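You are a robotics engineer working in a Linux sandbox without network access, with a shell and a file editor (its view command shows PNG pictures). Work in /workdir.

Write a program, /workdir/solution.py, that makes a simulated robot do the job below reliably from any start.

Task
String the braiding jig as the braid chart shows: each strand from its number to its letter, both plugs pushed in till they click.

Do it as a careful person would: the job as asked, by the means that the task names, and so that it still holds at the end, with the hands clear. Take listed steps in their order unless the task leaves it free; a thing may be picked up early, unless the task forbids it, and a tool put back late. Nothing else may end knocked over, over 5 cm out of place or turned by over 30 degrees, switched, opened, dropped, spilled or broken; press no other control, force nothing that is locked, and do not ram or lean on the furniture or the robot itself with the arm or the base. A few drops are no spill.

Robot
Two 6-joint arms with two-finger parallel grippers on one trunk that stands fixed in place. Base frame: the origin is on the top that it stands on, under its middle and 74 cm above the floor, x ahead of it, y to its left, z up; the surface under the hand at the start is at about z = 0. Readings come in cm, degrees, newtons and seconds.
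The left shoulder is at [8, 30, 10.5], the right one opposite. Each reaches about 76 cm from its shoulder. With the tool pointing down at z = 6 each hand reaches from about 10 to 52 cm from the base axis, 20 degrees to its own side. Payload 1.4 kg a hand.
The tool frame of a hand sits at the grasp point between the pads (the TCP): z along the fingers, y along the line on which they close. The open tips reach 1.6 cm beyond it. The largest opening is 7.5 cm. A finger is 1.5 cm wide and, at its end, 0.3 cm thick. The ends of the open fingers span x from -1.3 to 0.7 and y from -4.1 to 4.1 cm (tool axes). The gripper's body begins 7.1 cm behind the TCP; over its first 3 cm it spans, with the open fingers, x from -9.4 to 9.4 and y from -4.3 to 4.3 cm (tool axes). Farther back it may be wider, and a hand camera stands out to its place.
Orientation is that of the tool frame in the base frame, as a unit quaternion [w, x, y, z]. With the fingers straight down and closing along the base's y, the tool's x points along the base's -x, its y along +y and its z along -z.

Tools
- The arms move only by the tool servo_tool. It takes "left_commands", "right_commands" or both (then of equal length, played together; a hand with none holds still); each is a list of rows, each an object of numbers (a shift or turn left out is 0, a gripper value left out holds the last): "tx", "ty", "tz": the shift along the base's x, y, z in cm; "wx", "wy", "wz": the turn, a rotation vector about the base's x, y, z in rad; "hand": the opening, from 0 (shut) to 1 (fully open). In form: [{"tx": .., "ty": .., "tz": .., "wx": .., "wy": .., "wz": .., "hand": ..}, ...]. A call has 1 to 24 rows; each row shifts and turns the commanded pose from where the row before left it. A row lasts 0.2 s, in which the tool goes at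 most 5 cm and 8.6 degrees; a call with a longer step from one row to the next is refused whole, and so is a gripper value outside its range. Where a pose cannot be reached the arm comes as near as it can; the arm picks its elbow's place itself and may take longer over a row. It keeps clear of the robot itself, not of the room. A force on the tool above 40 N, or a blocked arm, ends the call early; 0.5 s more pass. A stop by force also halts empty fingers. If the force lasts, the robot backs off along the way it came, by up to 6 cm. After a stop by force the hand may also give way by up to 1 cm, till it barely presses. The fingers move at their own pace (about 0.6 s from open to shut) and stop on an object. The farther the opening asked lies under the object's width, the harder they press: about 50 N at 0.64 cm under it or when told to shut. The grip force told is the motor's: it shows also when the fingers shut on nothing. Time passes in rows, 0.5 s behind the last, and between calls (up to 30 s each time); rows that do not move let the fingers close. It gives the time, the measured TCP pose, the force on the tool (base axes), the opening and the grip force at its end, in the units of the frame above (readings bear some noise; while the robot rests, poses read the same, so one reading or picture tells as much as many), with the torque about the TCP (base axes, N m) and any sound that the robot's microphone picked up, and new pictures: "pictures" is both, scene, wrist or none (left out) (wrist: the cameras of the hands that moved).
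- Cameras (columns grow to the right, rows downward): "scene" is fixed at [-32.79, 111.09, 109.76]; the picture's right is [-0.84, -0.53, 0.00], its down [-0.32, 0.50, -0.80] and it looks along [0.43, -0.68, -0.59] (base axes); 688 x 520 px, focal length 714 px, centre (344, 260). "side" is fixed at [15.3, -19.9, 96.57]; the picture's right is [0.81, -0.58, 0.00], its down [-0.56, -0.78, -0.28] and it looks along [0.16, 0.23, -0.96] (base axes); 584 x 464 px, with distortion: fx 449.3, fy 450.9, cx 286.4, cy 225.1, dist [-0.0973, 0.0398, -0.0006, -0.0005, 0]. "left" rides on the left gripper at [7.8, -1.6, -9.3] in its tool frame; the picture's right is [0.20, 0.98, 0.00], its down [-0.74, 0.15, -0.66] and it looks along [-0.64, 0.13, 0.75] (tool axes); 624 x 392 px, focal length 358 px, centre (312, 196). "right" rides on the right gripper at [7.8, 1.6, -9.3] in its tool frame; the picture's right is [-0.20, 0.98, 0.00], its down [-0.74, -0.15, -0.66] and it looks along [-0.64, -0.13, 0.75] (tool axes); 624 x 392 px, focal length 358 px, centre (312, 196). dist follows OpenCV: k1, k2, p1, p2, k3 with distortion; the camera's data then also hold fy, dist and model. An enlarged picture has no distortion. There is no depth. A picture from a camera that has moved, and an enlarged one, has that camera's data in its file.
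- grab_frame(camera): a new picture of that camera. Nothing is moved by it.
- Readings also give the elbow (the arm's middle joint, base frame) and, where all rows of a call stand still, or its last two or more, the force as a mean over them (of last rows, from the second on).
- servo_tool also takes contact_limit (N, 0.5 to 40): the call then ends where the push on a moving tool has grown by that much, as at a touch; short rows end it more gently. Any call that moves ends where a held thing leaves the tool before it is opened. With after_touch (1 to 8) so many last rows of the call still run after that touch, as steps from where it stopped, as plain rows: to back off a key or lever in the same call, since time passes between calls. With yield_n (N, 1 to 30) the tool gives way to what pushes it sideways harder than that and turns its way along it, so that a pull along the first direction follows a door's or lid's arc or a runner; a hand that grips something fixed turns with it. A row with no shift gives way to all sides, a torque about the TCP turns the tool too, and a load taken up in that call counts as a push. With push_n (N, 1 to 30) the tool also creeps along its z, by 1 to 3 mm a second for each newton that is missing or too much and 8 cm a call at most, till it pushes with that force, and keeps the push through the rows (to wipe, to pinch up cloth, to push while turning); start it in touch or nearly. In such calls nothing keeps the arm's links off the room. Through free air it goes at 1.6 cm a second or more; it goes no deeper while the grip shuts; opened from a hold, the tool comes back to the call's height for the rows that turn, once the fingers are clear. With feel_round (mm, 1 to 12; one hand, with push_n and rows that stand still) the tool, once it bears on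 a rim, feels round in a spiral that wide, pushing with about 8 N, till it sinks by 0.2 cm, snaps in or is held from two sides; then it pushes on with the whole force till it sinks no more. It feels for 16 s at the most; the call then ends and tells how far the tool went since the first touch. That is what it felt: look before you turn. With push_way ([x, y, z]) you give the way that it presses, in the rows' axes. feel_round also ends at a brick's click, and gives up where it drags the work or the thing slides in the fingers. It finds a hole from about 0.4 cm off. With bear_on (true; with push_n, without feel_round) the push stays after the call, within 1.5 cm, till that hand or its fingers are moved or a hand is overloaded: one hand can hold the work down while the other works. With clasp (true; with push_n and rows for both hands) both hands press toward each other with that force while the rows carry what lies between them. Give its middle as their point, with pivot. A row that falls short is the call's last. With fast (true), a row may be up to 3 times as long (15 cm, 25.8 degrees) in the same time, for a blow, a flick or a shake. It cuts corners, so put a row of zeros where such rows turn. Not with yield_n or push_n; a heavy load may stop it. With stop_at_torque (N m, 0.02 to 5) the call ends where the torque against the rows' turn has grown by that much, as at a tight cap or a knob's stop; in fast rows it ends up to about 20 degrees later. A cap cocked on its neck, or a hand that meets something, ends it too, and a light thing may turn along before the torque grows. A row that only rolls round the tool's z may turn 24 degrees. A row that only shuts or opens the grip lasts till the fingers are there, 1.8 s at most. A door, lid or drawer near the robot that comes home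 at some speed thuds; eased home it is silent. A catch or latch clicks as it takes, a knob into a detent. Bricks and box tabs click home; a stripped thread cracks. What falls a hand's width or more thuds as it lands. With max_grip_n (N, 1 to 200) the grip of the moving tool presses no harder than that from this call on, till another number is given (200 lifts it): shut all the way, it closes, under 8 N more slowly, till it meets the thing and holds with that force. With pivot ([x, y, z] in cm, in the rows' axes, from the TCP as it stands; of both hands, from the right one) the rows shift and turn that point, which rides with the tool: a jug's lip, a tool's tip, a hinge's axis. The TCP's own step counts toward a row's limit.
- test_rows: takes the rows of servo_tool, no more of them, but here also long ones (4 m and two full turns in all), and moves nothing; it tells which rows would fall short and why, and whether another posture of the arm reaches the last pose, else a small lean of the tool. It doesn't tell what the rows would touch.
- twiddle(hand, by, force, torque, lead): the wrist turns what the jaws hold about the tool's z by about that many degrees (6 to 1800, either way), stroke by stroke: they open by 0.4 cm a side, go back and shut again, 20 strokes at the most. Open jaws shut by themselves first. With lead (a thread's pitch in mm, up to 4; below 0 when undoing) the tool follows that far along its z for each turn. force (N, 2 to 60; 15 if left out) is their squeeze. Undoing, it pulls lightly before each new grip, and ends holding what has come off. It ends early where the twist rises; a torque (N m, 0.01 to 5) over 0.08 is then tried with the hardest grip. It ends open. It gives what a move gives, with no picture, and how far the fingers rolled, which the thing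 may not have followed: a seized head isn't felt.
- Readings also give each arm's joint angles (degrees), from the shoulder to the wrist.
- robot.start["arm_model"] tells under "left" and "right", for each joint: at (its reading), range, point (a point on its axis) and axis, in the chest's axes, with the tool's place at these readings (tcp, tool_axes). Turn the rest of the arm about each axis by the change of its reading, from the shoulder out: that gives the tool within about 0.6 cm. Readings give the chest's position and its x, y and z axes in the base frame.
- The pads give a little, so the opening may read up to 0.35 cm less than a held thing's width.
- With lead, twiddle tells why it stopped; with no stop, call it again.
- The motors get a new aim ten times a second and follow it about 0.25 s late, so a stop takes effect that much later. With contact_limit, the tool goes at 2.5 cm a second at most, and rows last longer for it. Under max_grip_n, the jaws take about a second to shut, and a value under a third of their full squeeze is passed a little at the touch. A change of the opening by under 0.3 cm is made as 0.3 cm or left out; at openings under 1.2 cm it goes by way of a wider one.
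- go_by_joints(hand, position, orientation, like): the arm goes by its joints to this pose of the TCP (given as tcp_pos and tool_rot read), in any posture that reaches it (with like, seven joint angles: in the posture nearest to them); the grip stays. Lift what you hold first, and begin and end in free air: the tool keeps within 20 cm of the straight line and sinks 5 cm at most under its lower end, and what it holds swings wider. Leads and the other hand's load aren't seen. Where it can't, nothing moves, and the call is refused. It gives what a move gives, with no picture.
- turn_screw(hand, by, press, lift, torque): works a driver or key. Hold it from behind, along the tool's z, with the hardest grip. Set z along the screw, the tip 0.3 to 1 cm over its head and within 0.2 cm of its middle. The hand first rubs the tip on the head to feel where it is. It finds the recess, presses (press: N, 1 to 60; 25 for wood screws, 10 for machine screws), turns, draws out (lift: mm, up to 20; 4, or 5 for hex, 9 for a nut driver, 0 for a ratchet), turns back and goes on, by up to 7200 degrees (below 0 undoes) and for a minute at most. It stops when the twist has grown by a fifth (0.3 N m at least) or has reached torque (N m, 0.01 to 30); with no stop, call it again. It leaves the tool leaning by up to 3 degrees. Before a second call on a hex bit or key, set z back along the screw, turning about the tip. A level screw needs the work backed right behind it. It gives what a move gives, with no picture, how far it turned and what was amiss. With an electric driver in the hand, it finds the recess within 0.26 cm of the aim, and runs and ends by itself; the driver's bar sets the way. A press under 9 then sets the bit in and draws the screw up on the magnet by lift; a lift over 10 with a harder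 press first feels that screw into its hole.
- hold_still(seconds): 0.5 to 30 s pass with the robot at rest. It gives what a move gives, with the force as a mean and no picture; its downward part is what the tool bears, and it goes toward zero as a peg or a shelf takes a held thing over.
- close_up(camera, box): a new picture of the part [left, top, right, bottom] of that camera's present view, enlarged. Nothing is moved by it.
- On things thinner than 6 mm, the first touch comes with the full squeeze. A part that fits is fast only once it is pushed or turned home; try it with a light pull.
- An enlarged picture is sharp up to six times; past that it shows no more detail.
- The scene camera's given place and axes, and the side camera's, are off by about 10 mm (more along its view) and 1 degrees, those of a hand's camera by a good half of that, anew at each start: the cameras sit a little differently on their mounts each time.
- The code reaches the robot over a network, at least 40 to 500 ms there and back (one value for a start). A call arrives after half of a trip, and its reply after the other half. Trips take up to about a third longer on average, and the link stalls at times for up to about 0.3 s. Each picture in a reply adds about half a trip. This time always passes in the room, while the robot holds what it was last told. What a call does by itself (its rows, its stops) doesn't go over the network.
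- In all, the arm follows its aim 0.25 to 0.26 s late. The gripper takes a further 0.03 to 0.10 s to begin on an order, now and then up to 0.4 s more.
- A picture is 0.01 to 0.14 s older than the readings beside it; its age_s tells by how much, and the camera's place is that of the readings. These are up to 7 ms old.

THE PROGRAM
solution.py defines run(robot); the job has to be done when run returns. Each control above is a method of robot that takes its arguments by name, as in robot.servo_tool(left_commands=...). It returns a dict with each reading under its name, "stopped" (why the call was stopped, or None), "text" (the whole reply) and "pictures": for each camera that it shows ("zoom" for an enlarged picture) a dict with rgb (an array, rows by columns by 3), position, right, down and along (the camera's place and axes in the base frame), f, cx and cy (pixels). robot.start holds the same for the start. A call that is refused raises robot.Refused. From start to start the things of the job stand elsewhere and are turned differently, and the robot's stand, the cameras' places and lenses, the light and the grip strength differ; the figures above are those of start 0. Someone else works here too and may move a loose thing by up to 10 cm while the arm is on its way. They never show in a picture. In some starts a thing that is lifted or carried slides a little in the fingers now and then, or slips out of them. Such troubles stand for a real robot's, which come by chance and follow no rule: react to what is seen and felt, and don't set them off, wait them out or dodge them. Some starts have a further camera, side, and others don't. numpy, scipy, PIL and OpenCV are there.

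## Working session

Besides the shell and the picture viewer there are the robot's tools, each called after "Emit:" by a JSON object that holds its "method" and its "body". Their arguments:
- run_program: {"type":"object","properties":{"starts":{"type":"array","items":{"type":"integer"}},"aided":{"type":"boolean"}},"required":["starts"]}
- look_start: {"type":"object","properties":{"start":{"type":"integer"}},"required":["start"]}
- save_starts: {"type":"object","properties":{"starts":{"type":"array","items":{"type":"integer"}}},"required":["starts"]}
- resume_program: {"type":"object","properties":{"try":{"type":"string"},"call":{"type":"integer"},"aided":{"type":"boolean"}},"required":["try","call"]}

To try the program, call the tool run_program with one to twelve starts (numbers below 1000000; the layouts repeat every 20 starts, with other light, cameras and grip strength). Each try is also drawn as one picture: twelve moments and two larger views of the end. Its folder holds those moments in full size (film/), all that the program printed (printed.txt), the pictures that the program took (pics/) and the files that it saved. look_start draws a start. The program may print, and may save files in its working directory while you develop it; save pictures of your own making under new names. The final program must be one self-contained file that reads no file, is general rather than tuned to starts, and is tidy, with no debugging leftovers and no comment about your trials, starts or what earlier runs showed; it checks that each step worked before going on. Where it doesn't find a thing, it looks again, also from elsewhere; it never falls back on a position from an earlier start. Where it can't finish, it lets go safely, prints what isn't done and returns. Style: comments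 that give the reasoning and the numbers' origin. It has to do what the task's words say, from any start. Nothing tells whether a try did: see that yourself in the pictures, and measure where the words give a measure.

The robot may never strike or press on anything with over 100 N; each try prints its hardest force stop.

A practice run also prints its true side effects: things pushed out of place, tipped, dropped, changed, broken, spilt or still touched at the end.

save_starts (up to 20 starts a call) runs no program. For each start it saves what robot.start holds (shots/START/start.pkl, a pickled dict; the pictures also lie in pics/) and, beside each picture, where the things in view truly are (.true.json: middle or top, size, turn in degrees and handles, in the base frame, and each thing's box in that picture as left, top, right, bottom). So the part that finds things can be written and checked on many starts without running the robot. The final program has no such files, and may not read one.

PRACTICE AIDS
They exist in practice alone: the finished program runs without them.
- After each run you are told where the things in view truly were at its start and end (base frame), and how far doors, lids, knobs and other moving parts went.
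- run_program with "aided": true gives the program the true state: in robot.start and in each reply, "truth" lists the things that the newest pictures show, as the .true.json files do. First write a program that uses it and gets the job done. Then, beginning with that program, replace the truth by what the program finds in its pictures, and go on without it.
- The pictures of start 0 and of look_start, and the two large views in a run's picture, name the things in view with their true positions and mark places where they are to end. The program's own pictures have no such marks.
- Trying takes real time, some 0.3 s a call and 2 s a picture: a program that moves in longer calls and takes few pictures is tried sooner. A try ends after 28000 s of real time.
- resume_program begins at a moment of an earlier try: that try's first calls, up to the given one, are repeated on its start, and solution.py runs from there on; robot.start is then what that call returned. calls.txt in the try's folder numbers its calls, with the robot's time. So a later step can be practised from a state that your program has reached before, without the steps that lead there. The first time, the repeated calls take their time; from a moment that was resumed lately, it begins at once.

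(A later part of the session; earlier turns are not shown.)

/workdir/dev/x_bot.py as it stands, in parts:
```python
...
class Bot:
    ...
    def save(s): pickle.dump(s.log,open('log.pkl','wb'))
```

Emit:
{"method": "run_program", "body": {"starts": [5200,5201,5202,5203,5204,5205,5206,5207,5208,5209]}}

```text
start 5200: the program ran to its end; ended at 562 s after 294 calls; force stops 0; side effects: none; picture: runs/041_start5200/film.png
truly, at the start (base frame, cm): orange strand middle [46.5, 21.1, 0.4]; orange cord plug middle [34.6, 17.0, 0.7], turned -73.0 degrees; orange cord plug middle [58.7, 24.2, 0.7], turned -73.0 degrees; green strand middle [42.6, -19.8, 0.6]; green cord plug middle [31.0, -15.1, 0.6], turned 66.0 degrees; green cord plug middle [53.7, -25.8, 0.6], turned 63.0 degrees; blue strand middle [44.3, 27.8, 0.4]; blue cord plug middle [32.5, 23.4, 0.7], turned -72.0 degrees; blue cord plug middle [56.4, 31.2, 0.7], turned -72.0 degrees; yellow strand middle [26.6, -15.1, 0.4]; yellow cord plug middle [15.7, -8.9, 0.6], turned -117.0 degrees; yellow cord plug middle [38.2, -20.0, 0.6], turned -115.0 degrees; round bead middle [37.5, 43.5, 0.9], turned -73.0 degrees; hex bead middle [30.5, 43.5, 0.8], turned -5.0 degrees; brass stopper middle [37.5, 50.5, 0.8], turned 90.0 degrees; hex bead middle [44.5, 50.5, 0.8], turned -39.0 degrees
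truly, at the end (base frame, cm): orange strand middle [41.0, -0.2, 2.7]; orange cord plug middle [43.5, 10.4, 3.3], turned 179.0 degrees; orange cord plug middle [35.5, -9.4, 3.3], turned 180.0 degrees; green strand middle [39.5, 0.3, 2.8]; green cord plug middle [43.5, -9.4, 3.3], turned -180.0 degrees; green cord plug middle [39.5, 10.4, 3.2], turned 178.0 degrees; blue strand middle [35.6, 0.0, 2.3]; blue cord plug middle [35.5, 10.4, 3.3], turned -179.0 degrees; blue cord plug middle [31.5, -9.4, 3.3], turned 179.0 degrees; yellow strand middle [36.8, 1.2, 2.5]; yellow cord plug middle [39.5, -9.4, 3.3], turned 0.0 degrees; yellow cord plug middle [31.5, 10.4, 3.3], turned 1.0 degrees; hex bead middle [30.5, 43.5, 0.8], turned -5.0 degrees; round bead middle [37.5, 43.5, 0.9], turned -73.0 degrees; round bead middle [30.5, 50.5, 0.9], turned 29.0 degrees; brass stopper middle [37.5, 50.5, 0.8], turned 90.0 degrees
All eight plugs have clicked into the sockets that the chart shows.

start 5201: the program ran to its end; ended at 493 s after 290 calls; force stops 0; side effects: none; picture: runs/041_start5201/film.png
truly, at the start (base frame, cm): orange strand middle [33.8, 15.3, 0.4]; orange cord plug middle [21.3, 13.8, 0.7], turned -85.0 degrees; orange cord plug middle [46.4, 15.8, 0.7], turned -85.0 degrees; green strand middle [37.3, -29.9, 0.4]; green cord plug middle [25.0, -32.5, 0.7], turned -74.0 degrees; green cord plug middle [49.5, -26.8, 0.7], turned -78.0 degrees; blue strand middle [29.8, 22.2, 0.4]; blue cord plug middle [17.3, 23.8, 0.7], turned -100.0 degrees; blue cord plug middle [42.1, 19.5, 0.7], turned -100.0 degrees; yellow strand middle [36.1, -30.4, 0.5]; yellow cord plug middle [25.5, -23.5, 0.7], turned -121.0 degrees; yellow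 cord plug middle [47.2, -36.3, 0.7], turned -121.0 degrees; round bead middle [37.5, 38.5, 0.9], turned -73.0 degrees; hex bead middle [30.5, 38.5, 0.8], turned -5.0 degrees; brass stopper middle [37.5, 45.5, 0.8], turned 90.0 degrees; hex bead middle [44.5, 45.5, 0.8], turned -39.0 degrees
truly, at the end (base frame, cm): orange strand middle [40.8, -5.1, 2.5]; orange cord plug middle [43.5, 5.4, 3.3], turned -180.0 degrees; orange cord plug middle [35.5, -14.4, 3.3], turned 180.0 degrees; green strand middle [43.6, -4.0, 2.6]; green cord plug middle [43.5, -14.4, 3.3], turned 0.0 degrees; green cord plug middle [39.5, 5.4, 3.2], turned 1.0 degrees; blue strand middle [35.5, -4.9, 2.3]; blue cord plug middle [35.5, 5.4, 3.3], turned -179.0 degrees; blue cord plug middle [31.5, -14.4, 3.3], turned 180.0 degrees; yellow strand middle [37.0, -3.9, 2.4]; yellow cord plug middle [39.5, -14.4, 3.3], turned 0.0 degrees; yellow cord plug middle [31.5, 5.4, 3.3], turned 0.0 degrees; hex bead middle [30.5, 38.5, 0.8], turned -5.0 degrees; round bead middle [37.5, 38.5, 0.9], turned -73.0 degrees; round bead middle [30.5, 45.5, 0.9], turned 29.0 degrees; brass stopper middle [37.5, 45.5, 0.8], turned 90.0 degrees
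All eight plugs have clicked into the sockets that the chart shows.

start 5202: the program ran to its end; ended at 538 s after 274 calls; force stops 0; side effects: none; picture: runs/041_start5202/film.png
truly, at the start (base frame, cm): orange strand middle [28.9, 27.2, 0.4]; orange cord plug middle [16.3, 26.1, 0.7], turned -87.0 degrees; orange cord plug middle [41.5, 27.3, 0.7], turned -87.0 degrees; green strand middle [24.1, -20.6, 0.4]; green cord plug middle [12.8, -15.2, 0.7], turned -113.0 degrees; green cord plug middle [35.9, -25.1, 0.7], turned -113.0 degrees; blue strand middle [25.5, 20.7, 0.4]; blue cord plug middle [13.1, 18.5, 0.7], turned -82.0 degrees; blue cord plug middle [38.1, 21.9, 0.7], turned -82.0 degrees; yellow strand middle [38.3, -18.0, 0.4]; yellow cord plug middle [26.5, -13.7, 0.7], turned -107.0 degrees; yellow cord plug middle [50.5, -21.2, 0.7], turned -107.0 degrees; brass stopper middle [37.5, 55.5, 0.8], turned 90.0 degrees; hex bead middle [44.5, 55.5, 0.8], turned -39.0 degrees; round bead middle [30.5, 55.5, 0.9], turned 29.0 degrees; braid chart middle [63.7, 6.2, 13.3], turned -91.0 degrees
truly, at the end (base frame, cm): orange strand middle [40.8, 4.8, 2.5]; orange cord plug middle [43.5, 15.4, 3.3], turned -180.0 degrees; orange cord plug middle [35.5, -4.4, 3.3], turned 179.0 degrees; green strand middle [43.5, 6.0, 2.6]; green cord plug middle [43.5, -4.4, 3.3], turned -1.0 degrees; green cord plug middle [39.5, 15.4, 3.3], turned 1.0 degrees; blue strand middle [35.5, 5.0, 2.3]; blue cord plug middle [35.5, 15.4, 3.3], turned -180.0 degrees; blue cord plug middle [31.5, -4.4, 3.3], turned 179.0 degrees; yellow strand middle [37.0, 6.1, 2.5]; yellow cord plug middle [39.5, -4.4, 3.3], turned 0.0 degrees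; yellow cord plug middle [31.5, 15.3, 3.2], turned 0.0 degrees; round bead middle [30.5, 55.5, 0.9], turned 29.0 degrees; brass stopper middle [37.5, 55.5, 0.8], turned 90.0 degrees; hex bead middle [44.5, 55.5, 0.8], turned -39.0 degrees; braid chart middle [63.7, 6.2, 13.3], turned -91.0 degrees
All eight plugs have clicked into the sockets that the chart shows.

start 5203: the program ran to its end; ended at 601 s after 297 calls; force stops 0; side effects: none; picture: runs/041_start5203/film.png
truly, at the start (base frame, cm): orange strand middle [30.7, 28.1, 1.2]; orange cord plug middle [18.7, 31.5, 0.7], turned -110.0 degrees; orange cord plug middle [43.2, 26.2, 0.7], turned -94.0 degrees; green strand middle [30.0, -20.1, 0.4]; green cord plug middle [17.5, -18.4, 0.7], turned -95.0 degrees; green cord plug middle [42.6, -20.7, 0.7], turned -95.0 degrees; blue strand middle [39.2, 25.6, 0.4]; blue cord plug middle [27.1, 29.1, 0.6], turned -108.0 degrees; blue cord plug middle [51.0, 21.0, 0.6], turned -110.0 degrees; yellow strand middle [42.4, -18.2, 0.4]; yellow cord plug middle [30.4, -14.4, 0.7], turned -105.0 degrees; yellow cord plug middle [54.7, -20.9, 0.7], turned -105.0 degrees; round bead middle [37.5, 48.5, 0.9], turned -73.0 degrees; hex bead middle [30.5, 48.5, 0.8], turned -5.0 degrees; brass stopper middle [37.5, 55.5, 0.8], turned 90.0 degrees; hex bead middle [44.5, 55.5, 0.8], turned -39.0 degrees
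truly, at the end (base frame, cm): orange strand middle [41.1, 5.0, 2.4]; orange cord plug middle [43.6, 15.4, 3.3], turned 14.0 degrees; orange cord plug middle [35.5, -4.4, 3.3], turned -178.0 degrees; green strand middle [43.6, 6.0, 2.6]; green cord plug middle [43.5, -4.3, 3.3], turned 0.0 degrees; green cord plug middle [39.5, 15.4, 3.3], turned 0.0 degrees; blue strand middle [35.6, 5.0, 2.3]; blue cord plug middle [35.5, 15.3, 3.3], turned -179.0 degrees; blue cord plug middle [31.5, -4.4, 3.3], turned 180.0 degrees; yellow strand middle [37.0, 6.3, 2.7]; yellow cord plug middle [39.5, -4.3, 3.3], turned 0.0 degrees; yellow cord plug middle [31.5, 15.3, 3.2], turned -1.0 degrees; hex bead middle [30.5, 48.5, 0.8], turned -5.0 degrees; round bead middle [37.5, 48.5, 0.9], turned -73.0 degrees; round bead middle [30.5, 55.5, 0.9], turned 29.0 degrees; brass stopper middle [37.5, 55.5, 0.8], turned 90.0 degrees
All eight plugs have clicked into the sockets that the chart shows.

start 5204: the program ran to its end; ended at 538 s after 267 calls; force stops 0; side effects: none; picture: runs/041_start5204/film.png
truly, at the start (base frame, cm): orange strand middle [33.1, 17.5, 0.4]; orange cord plug middle [20.8, 20.2, 0.7], turned -105.0 degrees; orange cord plug middle [45.2, 13.9, 0.6], turned -105.0 degrees; green strand middle [39.6, -27.8, 0.4]; green cord plug middle [27.1, -29.0, 0.7], turned -82.0 degrees; green cord plug middle [52.0, -25.4, 0.7], turned -82.0 degrees; blue strand middle [28.7, 21.5, 0.4]; blue cord plug middle [17.7, 15.5, 0.7], turned -64.0 degrees; blue cord plug middle [40.3, 26.5, 0.7], turned -64.0 degrees; yellow strand middle [31.7, -20.6, 0.4]; yellow cord plug middle [19.2, -19.5, 0.7], turned -92.0 degrees; yellow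 cord plug middle [44.3, -20.5, 0.7], turned -92.0 degrees; round bead middle [32.5, 43.5, 0.9], turned -73.0 degrees; hex bead middle [25.5, 43.5, 0.8], turned -5.0 degrees; hex bead middle [39.5, 50.5, 0.8], turned -39.0 degrees; braid chart middle [58.6, 3.6, 13.3], turned -90.0 degrees
truly, at the end (base frame, cm): orange strand middle [35.8, -0.2, 2.3]; orange cord plug middle [38.5, 10.4, 3.3], turned -180.0 degrees; orange cord plug middle [30.5, -9.4, 3.3], turned 179.0 degrees; green strand middle [38.6, 1.0, 2.6]; green cord plug middle [38.5, -9.4, 3.3], turned 0.0 degrees; green cord plug middle [34.5, 10.4, 3.3], turned 0.0 degrees; blue strand middle [30.6, 0.0, 2.3]; blue cord plug middle [30.5, 10.4, 3.3], turned 180.0 degrees; blue cord plug middle [26.5, -9.4, 3.3], turned 180.0 degrees; yellow strand middle [31.9, 1.2, 2.6]; yellow cord plug middle [34.5, -9.4, 3.3], turned 1.0 degrees; yellow cord plug middle [26.5, 10.4, 3.3], turned 0.0 degrees; round bead middle [32.5, 43.5, 0.9], turned -73.0 degrees; hex bead middle [25.5, 43.5, 0.8], turned -5.0 degrees; bead leaflet middle [58.9, 61.5, 13.3], turned -90.0 degrees; braid chart middle [58.6, 3.6, 13.3], turned -90.0 degrees
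All eight plugs have clicked into the sockets that the chart shows.

start 5205: the program ran to its end; ended at 484 s after 263 calls; force stops 0; side effects: none; picture: runs/041_start5205/film.png
truly, at the start (base frame, cm): orange strand middle [28.4, 22.8, 0.4]; orange cord plug middle [16.1, 19.9, 0.7], turned -79.0 degrees; orange cord plug middle [40.8, 24.5, 0.7], turned -79.0 degrees; green strand middle [24.8, -17.6, 0.4]; green cord plug middle [14.2, -10.8, 0.6], turned -120.0 degrees; green cord plug middle [36.0, -23.4, 0.6], turned -120.0 degrees; blue strand middle [39.1, 34.2, 0.4]; blue cord plug middle [26.6, 35.7, 0.7], turned -99.0 degrees; blue cord plug middle [51.4, 31.7, 0.7], turned -99.0 degrees; yellow strand middle [36.8, -17.0, 0.4]; yellow cord plug middle [25.5, -22.6, 0.7], turned -61.0 degrees; yellow cord plug middle [47.6, -10.5, 0.6], turned -61.0 degrees; round bead middle [37.5, 48.5, 0.9], turned -73.0 degrees; hex bead middle [30.5, 48.5, 0.8], turned -5.0 degrees; brass stopper middle [37.5, 55.5, 0.8], turned 90.0 degrees; hex bead middle [44.5, 55.5, 0.8], turned -39.0 degrees
truly, at the end (base frame, cm): orange strand middle [40.8, 4.9, 2.5]; orange cord plug middle [43.5, 15.4, 3.3], turned 180.0 degrees; orange cord plug middle [35.5, -4.4, 3.3], turned 180.0 degrees; green strand middle [43.6, 6.0, 2.7]; green cord plug middle [43.5, -4.4, 3.3], turned 0.0 degrees; green cord plug middle [39.5, 15.4, 3.3], turned 0.0 degrees; blue strand middle [35.5, 5.0, 2.3]; blue cord plug middle [35.5, 15.4, 3.3], turned -180.0 degrees; blue cord plug middle [31.5, -4.4, 3.3], turned 179.0 degrees; yellow strand middle [36.9, 6.1, 2.4]; yellow cord plug middle [39.5, -4.4, 3.3], turned 0.0 degrees; yellow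 cord plug middle [31.5, 15.3, 3.2], turned 1.0 degrees; hex bead middle [30.5, 48.5, 0.8], turned -5.0 degrees; round bead middle [37.5, 48.5, 0.9], turned -73.0 degrees; round bead middle [30.5, 55.5, 0.9], turned 29.0 degrees; brass stopper middle [37.5, 55.5, 0.8], turned 90.0 degrees
All eight plugs have clicked into the sockets that the chart shows.

start 5206: the program ran to its end; ended at 598 s after 349 calls; force stops 0; side effects: none; picture: runs/041_start5206/film.png
truly, at the start (base frame, cm): orange strand middle [31.0, 24.6, 0.4]; orange cord plug middle [18.5, 26.1, 0.7], turned -99.0 degrees; orange cord plug middle [43.3, 22.1, 0.7], turned -99.0 degrees; green strand middle [24.9, -19.6, 0.4]; green cord plug middle [13.0, -15.8, 0.7], turned -105.0 degrees; green cord plug middle [37.2, -22.4, 0.7], turned -105.0 degrees; blue strand middle [27.1, 33.3, 0.4]; blue cord plug middle [15.1, 37.1, 0.7], turned -110.0 degrees; blue cord plug middle [38.7, 28.4, 0.7], turned -110.0 degrees; yellow strand middle [37.0, -12.7, 0.4]; yellow cord plug middle [24.7, -10.4, 0.7], turned -98.0 degrees; yellow cord plug middle [49.6, -13.9, 0.7], turned -98.0 degrees; round bead middle [37.5, 48.5, 0.9], turned -73.0 degrees; hex bead middle [30.5, 48.5, 0.8], turned -5.0 degrees; brass stopper middle [37.5, 55.5, 0.8], turned 90.0 degrees; hex bead middle [44.5, 55.5, 0.8], turned -39.0 degrees
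truly, at the end (base frame, cm): orange strand middle [40.8, 4.8, 2.5]; orange cord plug middle [43.5, 15.3, 3.3], turned -180.0 degrees; orange cord plug middle [35.5, -4.4, 3.3], turned 179.0 degrees; green strand middle [43.6, 6.0, 2.6]; green cord plug middle [43.5, -4.4, 3.3], turned 0.0 degrees; green cord plug middle [39.5, 15.4, 3.3], turned 0.0 degrees; blue strand middle [35.6, 5.0, 2.3]; blue cord plug middle [35.5, 15.4, 3.3], turned -179.0 degrees; blue cord plug middle [31.5, -4.4, 3.3], turned 179.0 degrees; yellow strand middle [37.0, 6.1, 2.5]; yellow cord plug middle [39.5, -4.4, 3.3], turned 0.0 degrees; yellow cord plug middle [31.5, 15.4, 3.3], turned 0.0 degrees; hex bead middle [30.5, 48.5, 0.8], turned -5.0 degrees; round bead middle [37.5, 48.5, 0.9], turned -73.0 degrees; round bead middle [30.5, 55.5, 0.9], turned 29.0 degrees; brass stopper middle [37.5, 55.5, 0.8], turned 90.0 degrees
All eight plugs have clicked into the sockets that the chart shows.

start 5207: the program ran to its end; ended at 554 s after 257 calls; force stops 0; side effects: none; picture: runs/041_start5207/film.png
truly, at the start (base frame, cm): orange strand middle [27.2, 12.5, 0.4]; orange cord plug middle [14.7, 13.2, 0.7], turned -96.0 degrees; orange cord plug middle [39.7, 10.7, 0.7], turned -96.0 degrees; green strand middle [35.2, -33.3, 0.4]; green cord plug middle [23.0, -30.3, 0.7], turned -101.0 degrees; green cord plug middle [47.6, -35.3, 0.7], turned -101.0 degrees; blue strand middle [36.7, 17.1, 0.4]; blue cord plug middle [24.1, 16.0, 0.7], turned -88.0 degrees; blue cord plug middle [49.2, 17.1, 0.7], turned -88.0 degrees; yellow strand middle [28.8, -20.2, 0.4]; yellow cord plug middle [16.2, -20.0, 0.7], turned -88.0 degrees; yellow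 cord plug middle [41.3, -19.2, 0.7], turned -88.0 degrees; round bead middle [37.5, 38.5, 0.9], turned -73.0 degrees; hex bead middle [30.5, 38.5, 0.8], turned -5.0 degrees; brass stopper middle [37.5, 45.5, 0.8], turned 90.0 degrees; hex bead middle [44.5, 45.5, 0.8], turned -39.0 degrees
truly, at the end (base frame, cm): orange strand middle [40.8, -5.1, 2.4]; orange cord plug middle [43.5, 5.4, 3.3], turned 180.0 degrees; orange cord plug middle [35.5, -14.3, 3.2], turned 180.0 degrees; green strand middle [43.5, -4.0, 2.6]; green cord plug middle [43.5, -14.4, 3.3], turned -1.0 degrees; green cord plug middle [39.5, 5.4, 3.3], turned 1.0 degrees; blue strand middle [35.6, -5.0, 2.2]; blue cord plug middle [35.5, 5.4, 3.3], turned -180.0 degrees; blue cord plug middle [31.5, -14.3, 3.2], turned 179.0 degrees; yellow strand middle [36.9, -3.8, 2.5]; yellow cord plug middle [39.5, -14.4, 3.3], turned 0.0 degrees; yellow cord plug middle [31.5, 5.4, 3.3], turned 1.0 degrees; hex bead middle [30.5, 38.5, 0.8], turned -5.0 degrees; round bead middle [37.5, 38.5, 0.9], turned -73.0 degrees; round bead middle [30.5, 45.5, 0.9], turned 29.0 degrees; brass stopper middle [37.5, 45.5, 0.8], turned 90.0 degrees
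All eight plugs have clicked into the sockets that the chart shows.

start 5208: the program ran to its end; ended at 632 s after 319 calls; force stops 0; side effects: none; picture: runs/041_start5208/film.png
truly, at the start (base frame, cm): orange strand middle [27.9, 13.3, 0.4]; orange cord plug middle [15.5, 15.2, 0.7], turned -101.0 degrees; orange cord plug middle [40.2, 10.4, 0.7], turned -101.0 degrees; green strand middle [28.0, -26.4, 0.4]; green cord plug middle [15.6, -24.6, 0.7], turned -94.0 degrees; green cord plug middle [40.6, -27.2, 0.7], turned -95.0 degrees; blue strand middle [34.0, 23.5, 0.4]; blue cord plug middle [21.5, 24.0, 0.7], turned -95.0 degrees; blue cord plug middle [46.5, 21.9, 0.7], turned -95.0 degrees; yellow strand middle [26.9, -27.1, 0.5]; yellow cord plug middle [14.5, -29.6, 0.6], turned -77.0 degrees; yellow cord plug middle [38.9, -23.4, 0.6], turned -75.0 degrees; round bead middle [37.5, 38.5, 0.9], turned -73.0 degrees; hex bead middle [30.5, 38.5, 0.8], turned -5.0 degrees; brass stopper middle [37.5, 45.5, 0.8], turned 90.0 degrees; hex bead middle [44.5, 45.5, 0.8], turned -39.0 degrees
truly, at the end (base frame, cm): orange strand middle [40.8, -5.1, 2.5]; orange cord plug middle [43.5, 5.4, 3.3], turned -180.0 degrees; orange cord plug middle [35.5, -14.4, 3.3], turned -180.0 degrees; green strand middle [43.6, -4.1, 2.5]; green cord plug middle [43.5, -14.4, 3.3], turned -1.0 degrees; green cord plug middle [39.5, 5.3, 3.2], turned 1.0 degrees; blue strand middle [35.4, -5.0, 2.3]; blue cord plug middle [35.5, 5.4, 3.3], turned -180.0 degrees; blue cord plug middle [31.5, -14.4, 3.3], turned 180.0 degrees; yellow strand middle [36.9, -3.9, 2.5]; yellow cord plug middle [39.5, -14.4, 3.3], turned 0.0 degrees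; yellow cord plug middle [31.5, 5.4, 3.3], turned 1.0 degrees; hex bead middle [30.5, 38.5, 0.8], turned -5.0 degrees; round bead middle [37.5, 38.5, 0.9], turned -73.0 degrees; round bead middle [30.5, 45.5, 0.9], turned 29.0 degrees; brass stopper middle [37.5, 45.5, 0.8], turned 90.0 degrees
All eight plugs have clicked into the sockets that the chart shows.

start 5209: the program ran to its end; ended at 469 s after 263 calls; force stops 0; side effects: none; picture: runs/041_start5209/film.png
truly, at the start (base frame, cm): orange strand middle [28.2, 15.0, 0.4]; orange cord plug middle [15.8, 13.1, 0.7], turned -84.0 degrees; orange cord plug middle [40.8, 15.7, 0.7], turned -84.0 degrees; green strand middle [42.3, -30.6, 0.4]; green cord plug middle [29.7, -31.0, 0.7], turned -86.0 degrees; green cord plug middle [54.8, -29.1, 0.7], turned -86.0 degrees; blue strand middle [29.2, 22.8, 0.4]; blue cord plug middle [17.9, 17.4, 0.7], turned -67.0 degrees; blue cord plug middle [41.0, 27.2, 0.7], turned -67.0 degrees; yellow strand middle [29.9, -25.8, 0.4]; yellow cord plug middle [17.3, -24.9, 0.7], turned -92.0 degrees; yellow cord plug middle [42.5, -25.5, 0.7], turned -92.0 degrees; round bead middle [37.5, 38.5, 0.9], turned -73.0 degrees; hex bead middle [30.5, 38.5, 0.8], turned -5.0 degrees; brass stopper middle [37.5, 45.5, 0.8], turned 90.0 degrees; hex bead middle [44.5, 45.5, 0.8], turned -39.0 degrees
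truly, at the end (base frame, cm): orange strand middle [40.8, -5.1, 2.4]; orange cord plug middle [43.5, 5.3, 3.3], turned -180.0 degrees; orange cord plug middle [35.5, -14.4, 3.3], turned 179.0 degrees; green strand middle [43.6, -4.0, 2.5]; green cord plug middle [43.5, -14.4, 3.3], turned -1.0 degrees; green cord plug middle [39.5, 5.4, 3.3], turned 0.0 degrees; blue strand middle [35.5, -5.0, 2.3]; blue cord plug middle [35.5, 5.4, 3.3], turned -179.0 degrees; blue cord plug middle [31.5, -14.4, 3.3], turned 180.0 degrees; yellow strand middle [36.9, -3.9, 2.4]; yellow cord plug middle [39.5, -14.4, 3.3], turned 0.0 degrees; yellow cord plug middle [31.5, 5.3, 3.2], turned 1.0 degrees; hex bead middle [30.5, 38.5, 0.8], turned -5.0 degrees; hex bead middle [44.5, 45.5, 0.8], turned -39.0 degrees; bead leaflet middle [63.9, 56.5, 13.3], turned -90.0 degrees; braid chart middle [63.9, -4.5, 13.3], turned -90.0 degrees
All eight plugs have clicked into the sockets that the chart shows.
```

Emit:
{"method": "run_program", "body": {"starts": [5210,5211,5212,5213,5214,5215,5216,5217,5218,5219]}}

```text
start 5210: the program ran to its end; ended at 522 s after 261 calls; force stops 0; side effects: none; picture: runs/042_start5210/film.png
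truly, at the start (base frame, cm): orange strand middle [26.5, 9.1, 0.4]; orange cord plug middle [15.2, 3.8, 0.7], turned -66.0 degrees; orange cord plug middle [38.6, 12.5, 0.7], turned -75.0 degrees; green strand middle [49.0, -30.2, 0.4]; green cord plug middle [36.5, -29.2, 0.7], turned -92.0 degrees; green cord plug middle [61.6, -30.1, 0.7], turned -92.0 degrees; blue strand middle [27.6, 17.3, 0.4]; blue cord plug middle [15.1, 15.6, 0.7], turned -85.0 degrees; blue cord plug middle [40.1, 17.8, 0.7], turned -85.0 degrees; yellow strand middle [26.6, -17.2, 0.4]; yellow cord plug middle [15.5, -11.4, 0.6], turned -116.0 degrees; yellow cord plug middle [38.3, -21.6, 0.6], turned -112.0 degrees; round bead middle [37.5, 38.5, 0.9], turned -73.0 degrees; hex bead middle [30.5, 38.5, 0.8], turned -5.0 degrees; brass stopper middle [37.5, 45.5, 0.8], turned 90.0 degrees; hex bead middle [44.5, 45.5, 0.8], turned -39.0 degrees
truly, at the end (base frame, cm): orange strand middle [41.0, -5.2, 2.6]; orange cord plug middle [43.5, 5.4, 3.3], turned 180.0 degrees; orange cord plug middle [35.5, -14.4, 3.3], turned 180.0 degrees; green strand middle [43.6, -4.0, 2.7]; green cord plug middle [43.5, -14.4, 3.3], turned 0.0 degrees; green cord plug middle [39.5, 5.4, 3.3], turned 0.0 degrees; blue strand middle [35.5, -5.0, 2.4]; blue cord plug middle [35.5, 5.4, 3.3], turned -180.0 degrees; blue cord plug middle [31.5, -14.4, 3.3], turned 180.0 degrees; yellow strand middle [37.0, -3.8, 2.6]; yellow cord plug middle [39.5, -14.4, 3.3], turned 0.0 degrees; yellow cord plug middle [31.5, 5.4, 3.3], turned 0.0 degrees; hex bead middle [30.5, 38.5, 0.8], turned -5.0 degrees; round bead middle [30.5, 45.5, 0.9], turned 29.0 degrees; brass stopper middle [37.5, 45.5, 0.8],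 turned 90.0 degrees; hex bead middle [44.5, 45.5, 0.8], turned -39.0 degrees
All eight plugs have clicked into the sockets that the chart shows.

start 5211: the program ran to its end; ended at 602 s after 300 calls; force stops 0; side effects: none; picture: runs/042_start5211/film.png
truly, at the start (base frame, cm): orange strand middle [23.5, 19.0, 0.4]; orange cord plug middle [11.0, 17.3, 0.7], turned -85.0 degrees; orange cord plug middle [36.0, 19.6, 0.7], turned -85.0 degrees; green strand middle [20.3, -13.1, 0.4]; green cord plug middle [8.0, -10.3, 0.7], turned -100.0 degrees; green cord plug middle [32.8, -14.7, 0.7], turned -100.0 degrees; blue strand middle [31.9, 27.5, 0.4]; blue cord plug middle [19.4, 27.1, 0.7], turned -91.0 degrees; blue cord plug middle [44.5, 26.7, 0.7], turned -91.0 degrees; yellow strand middle [30.8, -19.5, 0.4]; yellow cord plug middle [18.3, -21.4, 0.7], turned -79.0 degrees; yellow cord plug middle [43.0, -16.6, 0.7], turned -79.0 degrees; round bead middle [32.5, 43.5, 0.9], turned -73.0 degrees; hex bead middle [25.5, 43.5, 0.8], turned -5.0 degrees; hex bead middle [39.5, 50.5, 0.8], turned -39.0 degrees; brass stopper middle [32.5, 50.5, 0.8], turned 90.0 degrees
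truly, at the end (base frame, cm): orange strand middle [33.5, 1.0, 2.5]; orange cord plug middle [30.5, -9.4, 3.3], turned 1.0 degrees; orange cord plug middle [38.5, 10.3, 3.3], turned 0.0 degrees; green strand middle [38.5, 1.0, 2.7]; green cord plug middle [38.5, -9.4, 3.3], turned -1.0 degrees; green cord plug middle [34.5, 10.4, 3.3], turned 1.0 degrees; blue strand middle [30.5, 0.0, 2.3]; blue cord plug middle [30.5, 10.4, 3.3], turned -179.0 degrees; blue cord plug middle [26.5, -9.4, 3.3], turned 179.0 degrees; yellow strand middle [32.0, 1.2, 2.5]; yellow cord plug middle [34.5, -9.4, 3.3], turned 0.0 degrees; yellow cord plug middle [26.5, 10.4, 3.3], turned 1.0 degrees; round bead middle [32.5, 43.5, 0.9], turned -73.0 degrees; hex bead middle [25.5, 43.5, 0.8], turned -5.0 degrees; brass stopper middle [32.5, 50.5, 0.8], turned 90.0 degrees; round bead middle [25.5, 50.5, 0.9], turned 29.0 degrees
All eight plugs have clicked into the sockets that the chart shows.

start 5212: the program ran to its end; ended at 1508 s after 922 calls; force stops 0; side effects: none; picture: runs/042_start5212/film.png
truly, at the start (base frame, cm): orange strand middle [28.2, 18.1, 0.4]; orange cord plug middle [15.7, 19.7, 0.7], turned -102.0 degrees; orange cord plug middle [40.8, 16.4, 0.7], turned -93.0 degrees; green strand middle [25.8, -27.1, 0.4]; green cord plug middle [14.2, -22.3, 0.7], turned -109.0 degrees; green cord plug middle [37.9, -30.7, 0.7], turned -109.0 degrees; blue strand middle [18.0, 15.8, 0.4]; blue cord plug middle [5.5, 14.8, 0.6], turned -87.0 degrees; blue cord plug middle [30.6, 15.2, 0.6], turned -92.0 degrees; yellow strand middle [19.6, -16.9, 0.4]; yellow cord plug middle [7.0, -16.2, 0.7], turned -91.0 degrees; yellow cord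 plug middle [32.2, -16.5, 0.7], turned -91.0 degrees; round bead middle [20.5, 50.5, 0.9], turned 29.0 degrees; braid chart middle [53.9, 0.5, 13.3], turned -90.0 degrees; bead leaflet middle [53.9, 61.5, 13.3], turned -90.0 degrees
truly, at the end (base frame, cm): orange strand middle [29.1, 0.5, 2.8]; orange cord plug middle [33.5, 10.3, 3.3], turned -1.0 degrees; orange cord plug middle [25.5, -9.4, 3.3], turned -1.0 degrees; green strand middle [33.6, 1.1, 2.3]; green cord plug middle [33.5, -9.3, 3.3], turned -1.0 degrees; green cord plug middle [29.5, 10.3, 3.2], turned 1.0 degrees; blue strand middle [21.7, 1.1, 2.3]; blue cord plug middle [21.5, -9.4, 3.3], turned 1.0 degrees; blue cord plug middle [25.5, 10.4, 3.3], turned 0.0 degrees; yellow strand middle [27.0, 1.2, 2.4]; yellow cord plug middle [29.5, -9.4, 3.3], turned 0.0 degrees; yellow cord plug middle [21.5, 10.3, 3.2], turned 0.0 degrees; round bead middle [20.5, 50.5, 0.9], turned 29.0 degrees; bead leaflet middle [53.9, 61.5, 13.3], turned -90.0 degrees; braid chart middle [53.9, 0.5, 13.3], turned -90.0 degrees
All eight plugs have clicked into the sockets that the chart shows.

start 5213: the program ran to its end; ended at 594 s after 285 calls; force stops 0; side effects: none; picture: runs/042_start5213/film.png
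truly, at the start (base frame, cm): orange strand middle [32.3, 12.0, 0.4]; orange cord plug middle [20.5, 7.8, 0.7], turned -71.0 degrees; orange cord plug middle [44.6, 14.5, 0.7], turned -78.0 degrees; green strand middle [37.7, -33.0, 0.4]; green cord plug middle [25.3, -30.8, 0.7], turned -98.0 degrees; green cord plug middle [50.2, -34.1, 0.7], turned -98.0 degrees; blue strand middle [27.0, 13.8, 0.5]; blue cord plug middle [14.8, 17.2, 0.7], turned -109.0 degrees; blue cord plug middle [39.1, 10.3, 0.7], turned -101.0 degrees; yellow strand middle [37.6, -24.7, 0.4]; yellow cord plug middle [25.1, -23.4, 0.7], turned -94.0 degrees; yellow cord plug middle [50.2, -25.0, 0.7], turned -94.0 degrees; round bead middle [37.5, 38.5, 0.9], turned -73.0 degrees; hex bead middle [30.5, 38.5, 0.8], turned -5.0 degrees; brass stopper middle [37.5, 45.5, 0.8], turned 90.0 degrees; hex bead middle [44.5, 45.5, 0.8], turned -39.0 degrees
truly, at the end (base frame, cm): orange strand middle [40.7, -5.1, 2.4]; orange cord plug middle [43.5, 5.3, 3.3], turned 180.0 degrees; orange cord plug middle [35.5, -14.4, 3.2], turned 180.0 degrees; green strand middle [43.6, -4.0, 2.5]; green cord plug middle [43.5, -14.4, 3.3], turned 0.0 degrees; green cord plug middle [39.5, 5.4, 3.2], turned 0.0 degrees; blue strand middle [35.5, -5.0, 2.3]; blue cord plug middle [35.5, 5.3, 3.3], turned -178.0 degrees; blue cord plug middle [31.5, -14.4, 3.3], turned 179.0 degrees; yellow strand middle [36.9, -3.8, 2.5]; yellow cord plug middle [39.5, -14.4, 3.3], turned 0.0 degrees; yellow cord plug middle [31.5, 5.4, 3.3], turned 0.0 degrees; hex bead middle [30.5, 38.5, 0.8], turned -5.0 degrees; round bead middle [37.5, 38.5, 0.9], turned -73.0 degrees; hex bead middle [44.5, 45.5, 0.8], turned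 -39.0 degrees; bead leaflet middle [63.9, 56.5, 13.3], turned -90.0 degrees
All eight plugs have clicked into the sockets that the chart shows.

start 5214: the program ran to its end; ended at 698 s after 358 calls; force stops 0; side effects: none; picture: runs/042_start5214/film.png
truly, at the start (base frame, cm): orange strand middle [28.9, 17.7, 0.4]; orange cord plug middle [16.5, 20.1, 0.7], turned -104.0 degrees; orange cord plug middle [41.0, 14.3, 0.7], turned -103.0 degrees; green strand middle [23.5, -28.1, 0.4]; green cord plug middle [12.8, -21.5, 0.7], turned -119.0 degrees; green cord plug middle [34.8, -33.8, 0.7], turned -119.0 degrees; blue strand middle [36.8, 18.4, 0.5]; blue cord plug middle [24.2, 17.8, 0.7], turned -89.0 degrees; blue cord plug middle [49.4, 18.0, 0.6], turned -89.0 degrees; yellow strand middle [35.3, -22.6, 0.4]; yellow cord plug middle [23.6, -17.9, 0.7], turned -110.0 degrees; yellow cord plug middle [47.3, -26.4, 0.7], turned -110.0 degrees; round bead middle [37.5, 38.5, 0.9], turned -73.0 degrees; hex bead middle [30.5, 38.5, 0.8], turned -5.0 degrees; brass stopper middle [37.5, 45.5, 0.8], turned 90.0 degrees; hex bead middle [44.5, 45.5, 0.8], turned -39.0 degrees
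truly, at the end (base frame, cm): orange strand middle [40.8, -5.2, 2.5]; orange cord plug middle [43.5, 5.4, 3.3], turned -180.0 degrees; orange cord plug middle [35.5, -14.4, 3.3], turned 180.0 degrees; green strand middle [43.6, -4.0, 2.5]; green cord plug middle [43.5, -14.4, 3.3], turned -1.0 degrees; green cord plug middle [39.5, 5.3, 3.2], turned 1.0 degrees; blue strand middle [35.5, -5.0, 2.3]; blue cord plug middle [35.5, 5.3, 3.3], turned -179.0 degrees; blue cord plug middle [31.5, -14.4, 3.3], turned 179.0 degrees; yellow strand middle [37.0, -3.9, 2.5]; yellow cord plug middle [39.5, -14.4, 3.3], turned 1.0 degrees; yellow cord plug middle [31.5, 5.4, 3.2], turned -1.0 degrees; hex bead middle [30.5, 38.5, 0.8], turned -5.0 degrees; round bead middle [30.5, 45.5, 0.9], turned 29.0 degrees; bead leaflet middle [63.9, 56.5, 13.3], turned -90.0 degrees; braid chart middle [64.1, -4.0, 13.3], turned -90.0 degrees
All eight plugs have clicked into the sockets that the chart shows.

start 5215: the program ran to its end; ended at 580 s after 361 calls; force stops 0; side effects: none; picture: runs/042_start5215/film.png
truly, at the start (base frame, cm): orange strand middle [23.8, 21.0, 0.6]; orange cord plug middle [12.4, 15.5, 0.7], turned 118.0 degrees; orange cord plug middle [34.4, 27.7, 0.7], turned 120.0 degrees; green strand middle [29.4, -22.3, 0.4]; green cord plug middle [17.2, -19.5, 0.7], turned -100.0 degrees; green cord plug middle [41.9, -24.0, 0.7], turned -100.0 degrees; blue strand middle [31.0, 25.9, 0.4]; blue cord plug middle [18.9, 29.4, 0.7], turned -108.0 degrees; blue cord plug middle [42.7, 21.4, 0.7], turned -109.0 degrees; yellow strand middle [33.2, -13.6, 0.4]; yellow cord plug middle [21.1, -9.9, 0.7], turned -104.0 degrees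; yellow cord plug middle [45.5, -16.1, 0.7], turned -104.0 degrees; round bead middle [32.5, 48.5, 0.9], turned -73.0 degrees; hex bead middle [25.5, 48.5, 0.8], turned -5.0 degrees; hex bead middle [39.5, 55.5, 0.8], turned -39.0 degrees; brass stopper middle [32.5, 55.5, 0.8], turned 90.0 degrees
truly, at the end (base frame, cm): orange strand middle [33.1, 6.1, 2.4]; orange cord plug middle [38.5, 15.3, 3.3], turned -2.0 degrees; orange cord plug middle [30.5, -4.4, 3.3], turned 1.0 degrees; green strand middle [38.5, 5.9, 2.5]; green cord plug middle [38.5, -4.4, 3.3], turned -1.0 degrees; green cord plug middle [34.5, 15.3, 3.3], turned 1.0 degrees; blue strand middle [29.9, 5.0, 2.7]; blue cord plug middle [30.5, 15.3, 3.2], turned -4.0 degrees; blue cord plug middle [26.5, -4.4, 3.3], turned -1.0 degrees; yellow strand middle [32.0, 6.2, 2.7]; yellow cord plug middle [34.5, -4.4, 3.3], turned 0.0 degrees; yellow cord plug middle [26.5, 15.3, 3.2], turned -1.0 degrees; round bead middle [32.5, 48.5, 0.9], turned -73.0 degrees; hex bead middle [25.5, 48.5, 0.8], turned -5.0 degrees; brass stopper middle [32.5, 55.5, 0.8], turned 90.0 degrees; round bead middle [25.5, 55.5, 0.9], turned 29.0 degrees
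All eight plugs have clicked into the sockets that the chart shows.

start 5216: the program ran to its end; ended at 598 s after 335 calls; force stops 0; side effects: none; picture: runs/042_start5216/film.png
truly, at the start (base frame, cm): orange strand middle [24.0, 15.4, 0.4]; orange cord plug middle [11.4, 14.7, 0.7], turned -89.0 degrees; orange cord plug middle [36.5, 15.0, 0.7], turned -89.0 degrees; green strand middle [26.8, -17.2, 0.4]; green cord plug middle [15.9, -11.0, 0.6], turned -117.0 degrees; green cord plug middle [38.4, -22.1, 0.6], turned -115.0 degrees; blue strand middle [37.0, 21.7, 0.4]; blue cord plug middle [24.5, 23.0, 0.7], turned -98.0 degrees; blue cord plug middle [49.4, 19.3, 0.7], turned -98.0 degrees; yellow strand middle [26.1, -24.9, 0.4]; yellow cord plug middle [13.9, -21.7, 0.7], turned -102.0 degrees; yellow cord plug middle [38.5, -26.9, 0.7], turned -102.0 degrees; round bead middle [37.5, 38.5, 0.9], turned -73.0 degrees; hex bead middle [30.5, 38.5, 0.8], turned -5.0 degrees; brass stopper middle [37.5, 45.5, 0.8], turned 90.0 degrees; hex bead middle [44.5, 45.5, 0.8], turned -39.0 degrees
truly, at the end (base frame, cm): orange strand middle [40.8, -5.1, 2.5]; orange cord plug middle [43.5, 5.4, 3.3], turned -180.0 degrees; orange cord plug middle [35.5, -14.3, 3.3], turned 179.0 degrees; green strand middle [43.7, -4.0, 2.6]; green cord plug middle [43.5, -14.4, 3.3], turned -1.0 degrees; green cord plug middle [39.5, 5.4, 3.2], turned 1.0 degrees; blue strand middle [35.6, -5.1, 2.3]; blue cord plug middle [35.5, 5.3, 3.3], turned -180.0 degrees; blue cord plug middle [31.5, -14.4, 3.3], turned 180.0 degrees; yellow strand middle [34.5, -5.2, 2.4]; yellow cord plug middle [31.5, 5.4, 3.3], turned 180.0 degrees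; yellow cord plug middle [39.5, -14.4, 3.3], turned -180.0 degrees; hex bead middle [30.5, 38.5, 0.8], turned -5.0 degrees; bead leaflet middle [63.9, 56.5, 13.3], turned -90.0 degrees; braid chart middle [64.1, -5.2, 13.3], turned -89.0 degrees
All eight plugs have clicked into the sockets that the chart shows.

start 5217: the program ran to its end; ended at 504 s after 280 calls; force stops 0; side effects: none; picture: runs/042_start5217/film.png
truly, at the start (base frame, cm): orange strand middle [29.7, 19.6, 0.5]; orange cord plug middle [17.1, 18.7, 0.6], turned -88.0 degrees; orange cord plug middle [42.3, 19.4, 0.7], turned -89.0 degrees; green strand middle [33.1, -29.5, 0.4]; green cord plug middle [20.6, -27.6, 0.7], turned -96.0 degrees; green cord plug middle [45.6, -30.3, 0.7], turned -96.0 degrees; blue strand middle [33.8, 20.5, 0.4]; blue cord plug middle [22.6, 26.2, 0.7], turned -119.0 degrees; blue cord plug middle [44.5, 13.8, 0.7], turned -119.0 degrees; yellow strand middle [35.6, -21.4, 0.4]; yellow cord plug middle [23.1, -21.2, 0.7], turned -88.0 degrees; yellow cord plug middle [48.2, -20.5, 0.7], turned -88.0 degrees; braid chart middle [59.0, 3.9, 13.3], turned -92.0 degrees; bead leaflet middle [58.9, 61.5, 13.3], turned -90.0 degrees
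truly, at the end (base frame, cm): orange strand middle [35.8, -0.2, 2.3]; orange cord plug middle [38.5, 10.4, 3.3], turned -180.0 degrees; orange cord plug middle [30.5, -9.4, 3.3], turned 179.0 degrees; green strand middle [38.6, 1.0, 2.6]; green cord plug middle [38.5, -9.4, 3.3], turned 0.0 degrees; green cord plug middle [34.5, 10.3, 3.2], turned 1.0 degrees; blue strand middle [30.5, 0.0, 2.3]; blue cord plug middle [30.5, 10.4, 3.3], turned -179.0 degrees; blue cord plug middle [26.5, -9.4, 3.3], turned 180.0 degrees; yellow strand middle [31.8, 1.2, 2.6]; yellow cord plug middle [34.5, -9.4, 3.3], turned 0.0 degrees; yellow cord plug middle [26.5, 10.4, 3.3], turned 0.0 degrees; bead leaflet middle [58.9, 61.5, 13.3], turned -90.0 degrees; braid chart middle [59.0, 3.9, 13.3], turned -92.0 degrees
All eight plugs have clicked into the sockets that the chart shows.

start 5218: the program ran to its end; ended at 593 s after 383 calls; force stops 0; side effects: none; picture: runs/042_start5218/film.png
truly, at the start (base frame, cm): orange strand middle [21.6, 18.4, 0.4]; orange cord plug middle [9.1, 16.6, 0.7], turned -84.0 degrees; orange cord plug middle [34.2, 19.1, 0.7], turned -84.0 degrees; green strand middle [26.8, -27.7, 0.4]; green cord plug middle [14.4, -30.0, 0.7], turned -77.0 degrees; green cord plug middle [38.9, -24.3, 0.7], turned -77.0 degrees; blue strand middle [28.6, 29.8, 0.4]; blue cord plug middle [17.8, 23.2, 0.7], turned -61.0 degrees; blue cord plug middle [39.8, 35.3, 0.7], turned -61.0 degrees; yellow strand middle [32.8, -17.2, 0.4]; yellow cord plug middle [20.3, -18.6, 0.7], turned -81.0 degrees; yellow cord plug middle [45.1, -14.6, 0.7], turned -81.0 degrees; round bead middle [32.5, 43.5, 0.9], turned -73.0 degrees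; hex bead middle [25.5, 43.5, 0.8], turned -5.0 degrees; hex bead middle [39.5, 50.5, 0.8], turned -39.0 degrees; braid chart middle [59.2, 0.0, 13.3], turned -91.0 degrees
truly, at the end (base frame, cm): orange strand middle [35.8, -0.1, 2.5]; orange cord plug middle [38.5, 10.4, 3.3], turned -180.0 degrees; orange cord plug middle [30.5, -9.4, 3.3], turned 179.0 degrees; green strand middle [38.6, 1.0, 2.5]; green cord plug middle [38.5, -9.4, 3.3], turned 0.0 degrees; green cord plug middle [34.5, 10.4, 3.3], turned 0.0 degrees; blue strand middle [30.5, 0.0, 2.3]; blue cord plug middle [30.5, 10.4, 3.3], turned -180.0 degrees; blue cord plug middle [26.5, -9.4, 3.3], turned 179.0 degrees; yellow strand middle [31.8, 1.1, 2.4]; yellow cord plug middle [34.5, -9.4, 3.3], turned 0.0 degrees; yellow cord plug middle [26.5, 10.3, 3.2], turned 0.0 degrees; hex bead middle [25.5, 43.5, 0.8], turned -5.0 degrees; bead leaflet middle [58.9, 61.5, 13.3], turned -90.0 degrees; braid chart middle [59.2, 0.0, 13.3], turned -91.0 degrees
All eight plugs have clicked into the sockets that the chart shows.

start 5219: the program ran to its end; ended at 605 s after 359 calls; force stops 0; side effects: none; picture: runs/042_start5219/film.png
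truly, at the start (base frame, cm): orange strand middle [33.1, 12.1, 0.4]; orange cord plug middle [20.5, 11.7, 0.7], turned -91.0 degrees; orange cord plug middle [45.7, 11.3, 0.7], turned -91.0 degrees; green strand middle [34.9, -29.5, 0.4]; green cord plug middle [22.6, -26.9, 0.7], turned -99.0 degrees; green cord plug middle [47.4, -31.0, 0.7], turned -99.0 degrees; blue strand middle [29.4, 21.8, 0.4]; blue cord plug middle [18.0, 16.4, 0.7], turned -67.0 degrees; blue cord plug middle [41.1, 26.3, 0.7], turned -67.0 degrees; yellow strand middle [22.0, -22.9, 0.4]; yellow cord plug middle [10.8, -17.2, 0.7], turned -114.0 degrees; yellow cord plug middle [33.7, -27.5, 0.7], turned -114.0 degrees; hex bead middle [39.5, 45.5, 0.8], turned -39.0 degrees; round bead middle [25.5, 45.5, 0.9], turned 29.0 degrees; braid chart middle [59.4, -3.8, 13.3], turned -91.0 degrees; bead leaflet middle [58.9, 56.5, 13.3], turned -90.0 degrees
truly, at the end (base frame, cm): orange strand middle [33.3, -3.9, 2.7]; orange cord plug middle [30.5, -14.4, 3.3], turned 0.0 degrees; orange cord plug middle [38.5, 5.4, 3.3], turned -1.0 degrees; green strand middle [38.6, -4.0, 2.4]; green cord plug middle [38.5, -14.3, 3.3], turned 0.0 degrees; green cord plug middle [34.5, 5.4, 3.2], turned -1.0 degrees; blue strand middle [30.5, -5.0, 2.3]; blue cord plug middle [30.5, 5.3, 3.3], turned 180.0 degrees; blue cord plug middle [26.5, -14.4, 3.3], turned 180.0 degrees; yellow strand middle [31.8, -3.8, 2.5]; yellow cord plug middle [34.5, -14.4, 3.3], turned 0.0 degrees; yellow cord plug middle [26.5, 5.4, 3.3], turned 0.0 degrees; round bead middle [25.5, 45.5, 0.9], turned 29.0 degrees; bead leaflet middle [58.9, 56.5, 13.3], turned -90.0 degrees; braid chart middle [59.4, -3.8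, 13.3], turned -91.0 degrees
All eight plugs have clicked into the sockets that the chart shows.
```

```bash
cd /workdir/runs/041_start5203; ls pics | tail -4; python - <<'E'
from PIL import Image
import glob
L=sorted(glob.glob('pics/*_left.png'))[-1]; R=sorted(glob.glob('pics/*_right.png'))[-1]
a,b=Image.open(L),Image.open(R); m=Image.new('RGB',(a.width*2,a.height)); m.paste(a,(0,0)); m.paste(b,(a.width,0)); m.save('/workdir/tmp/m.png'); print(L,R)
E
```

```text
338_left.json
338_left.png
340_right.json
340_right.png
pics/338_left.png pics/340_right.png
```

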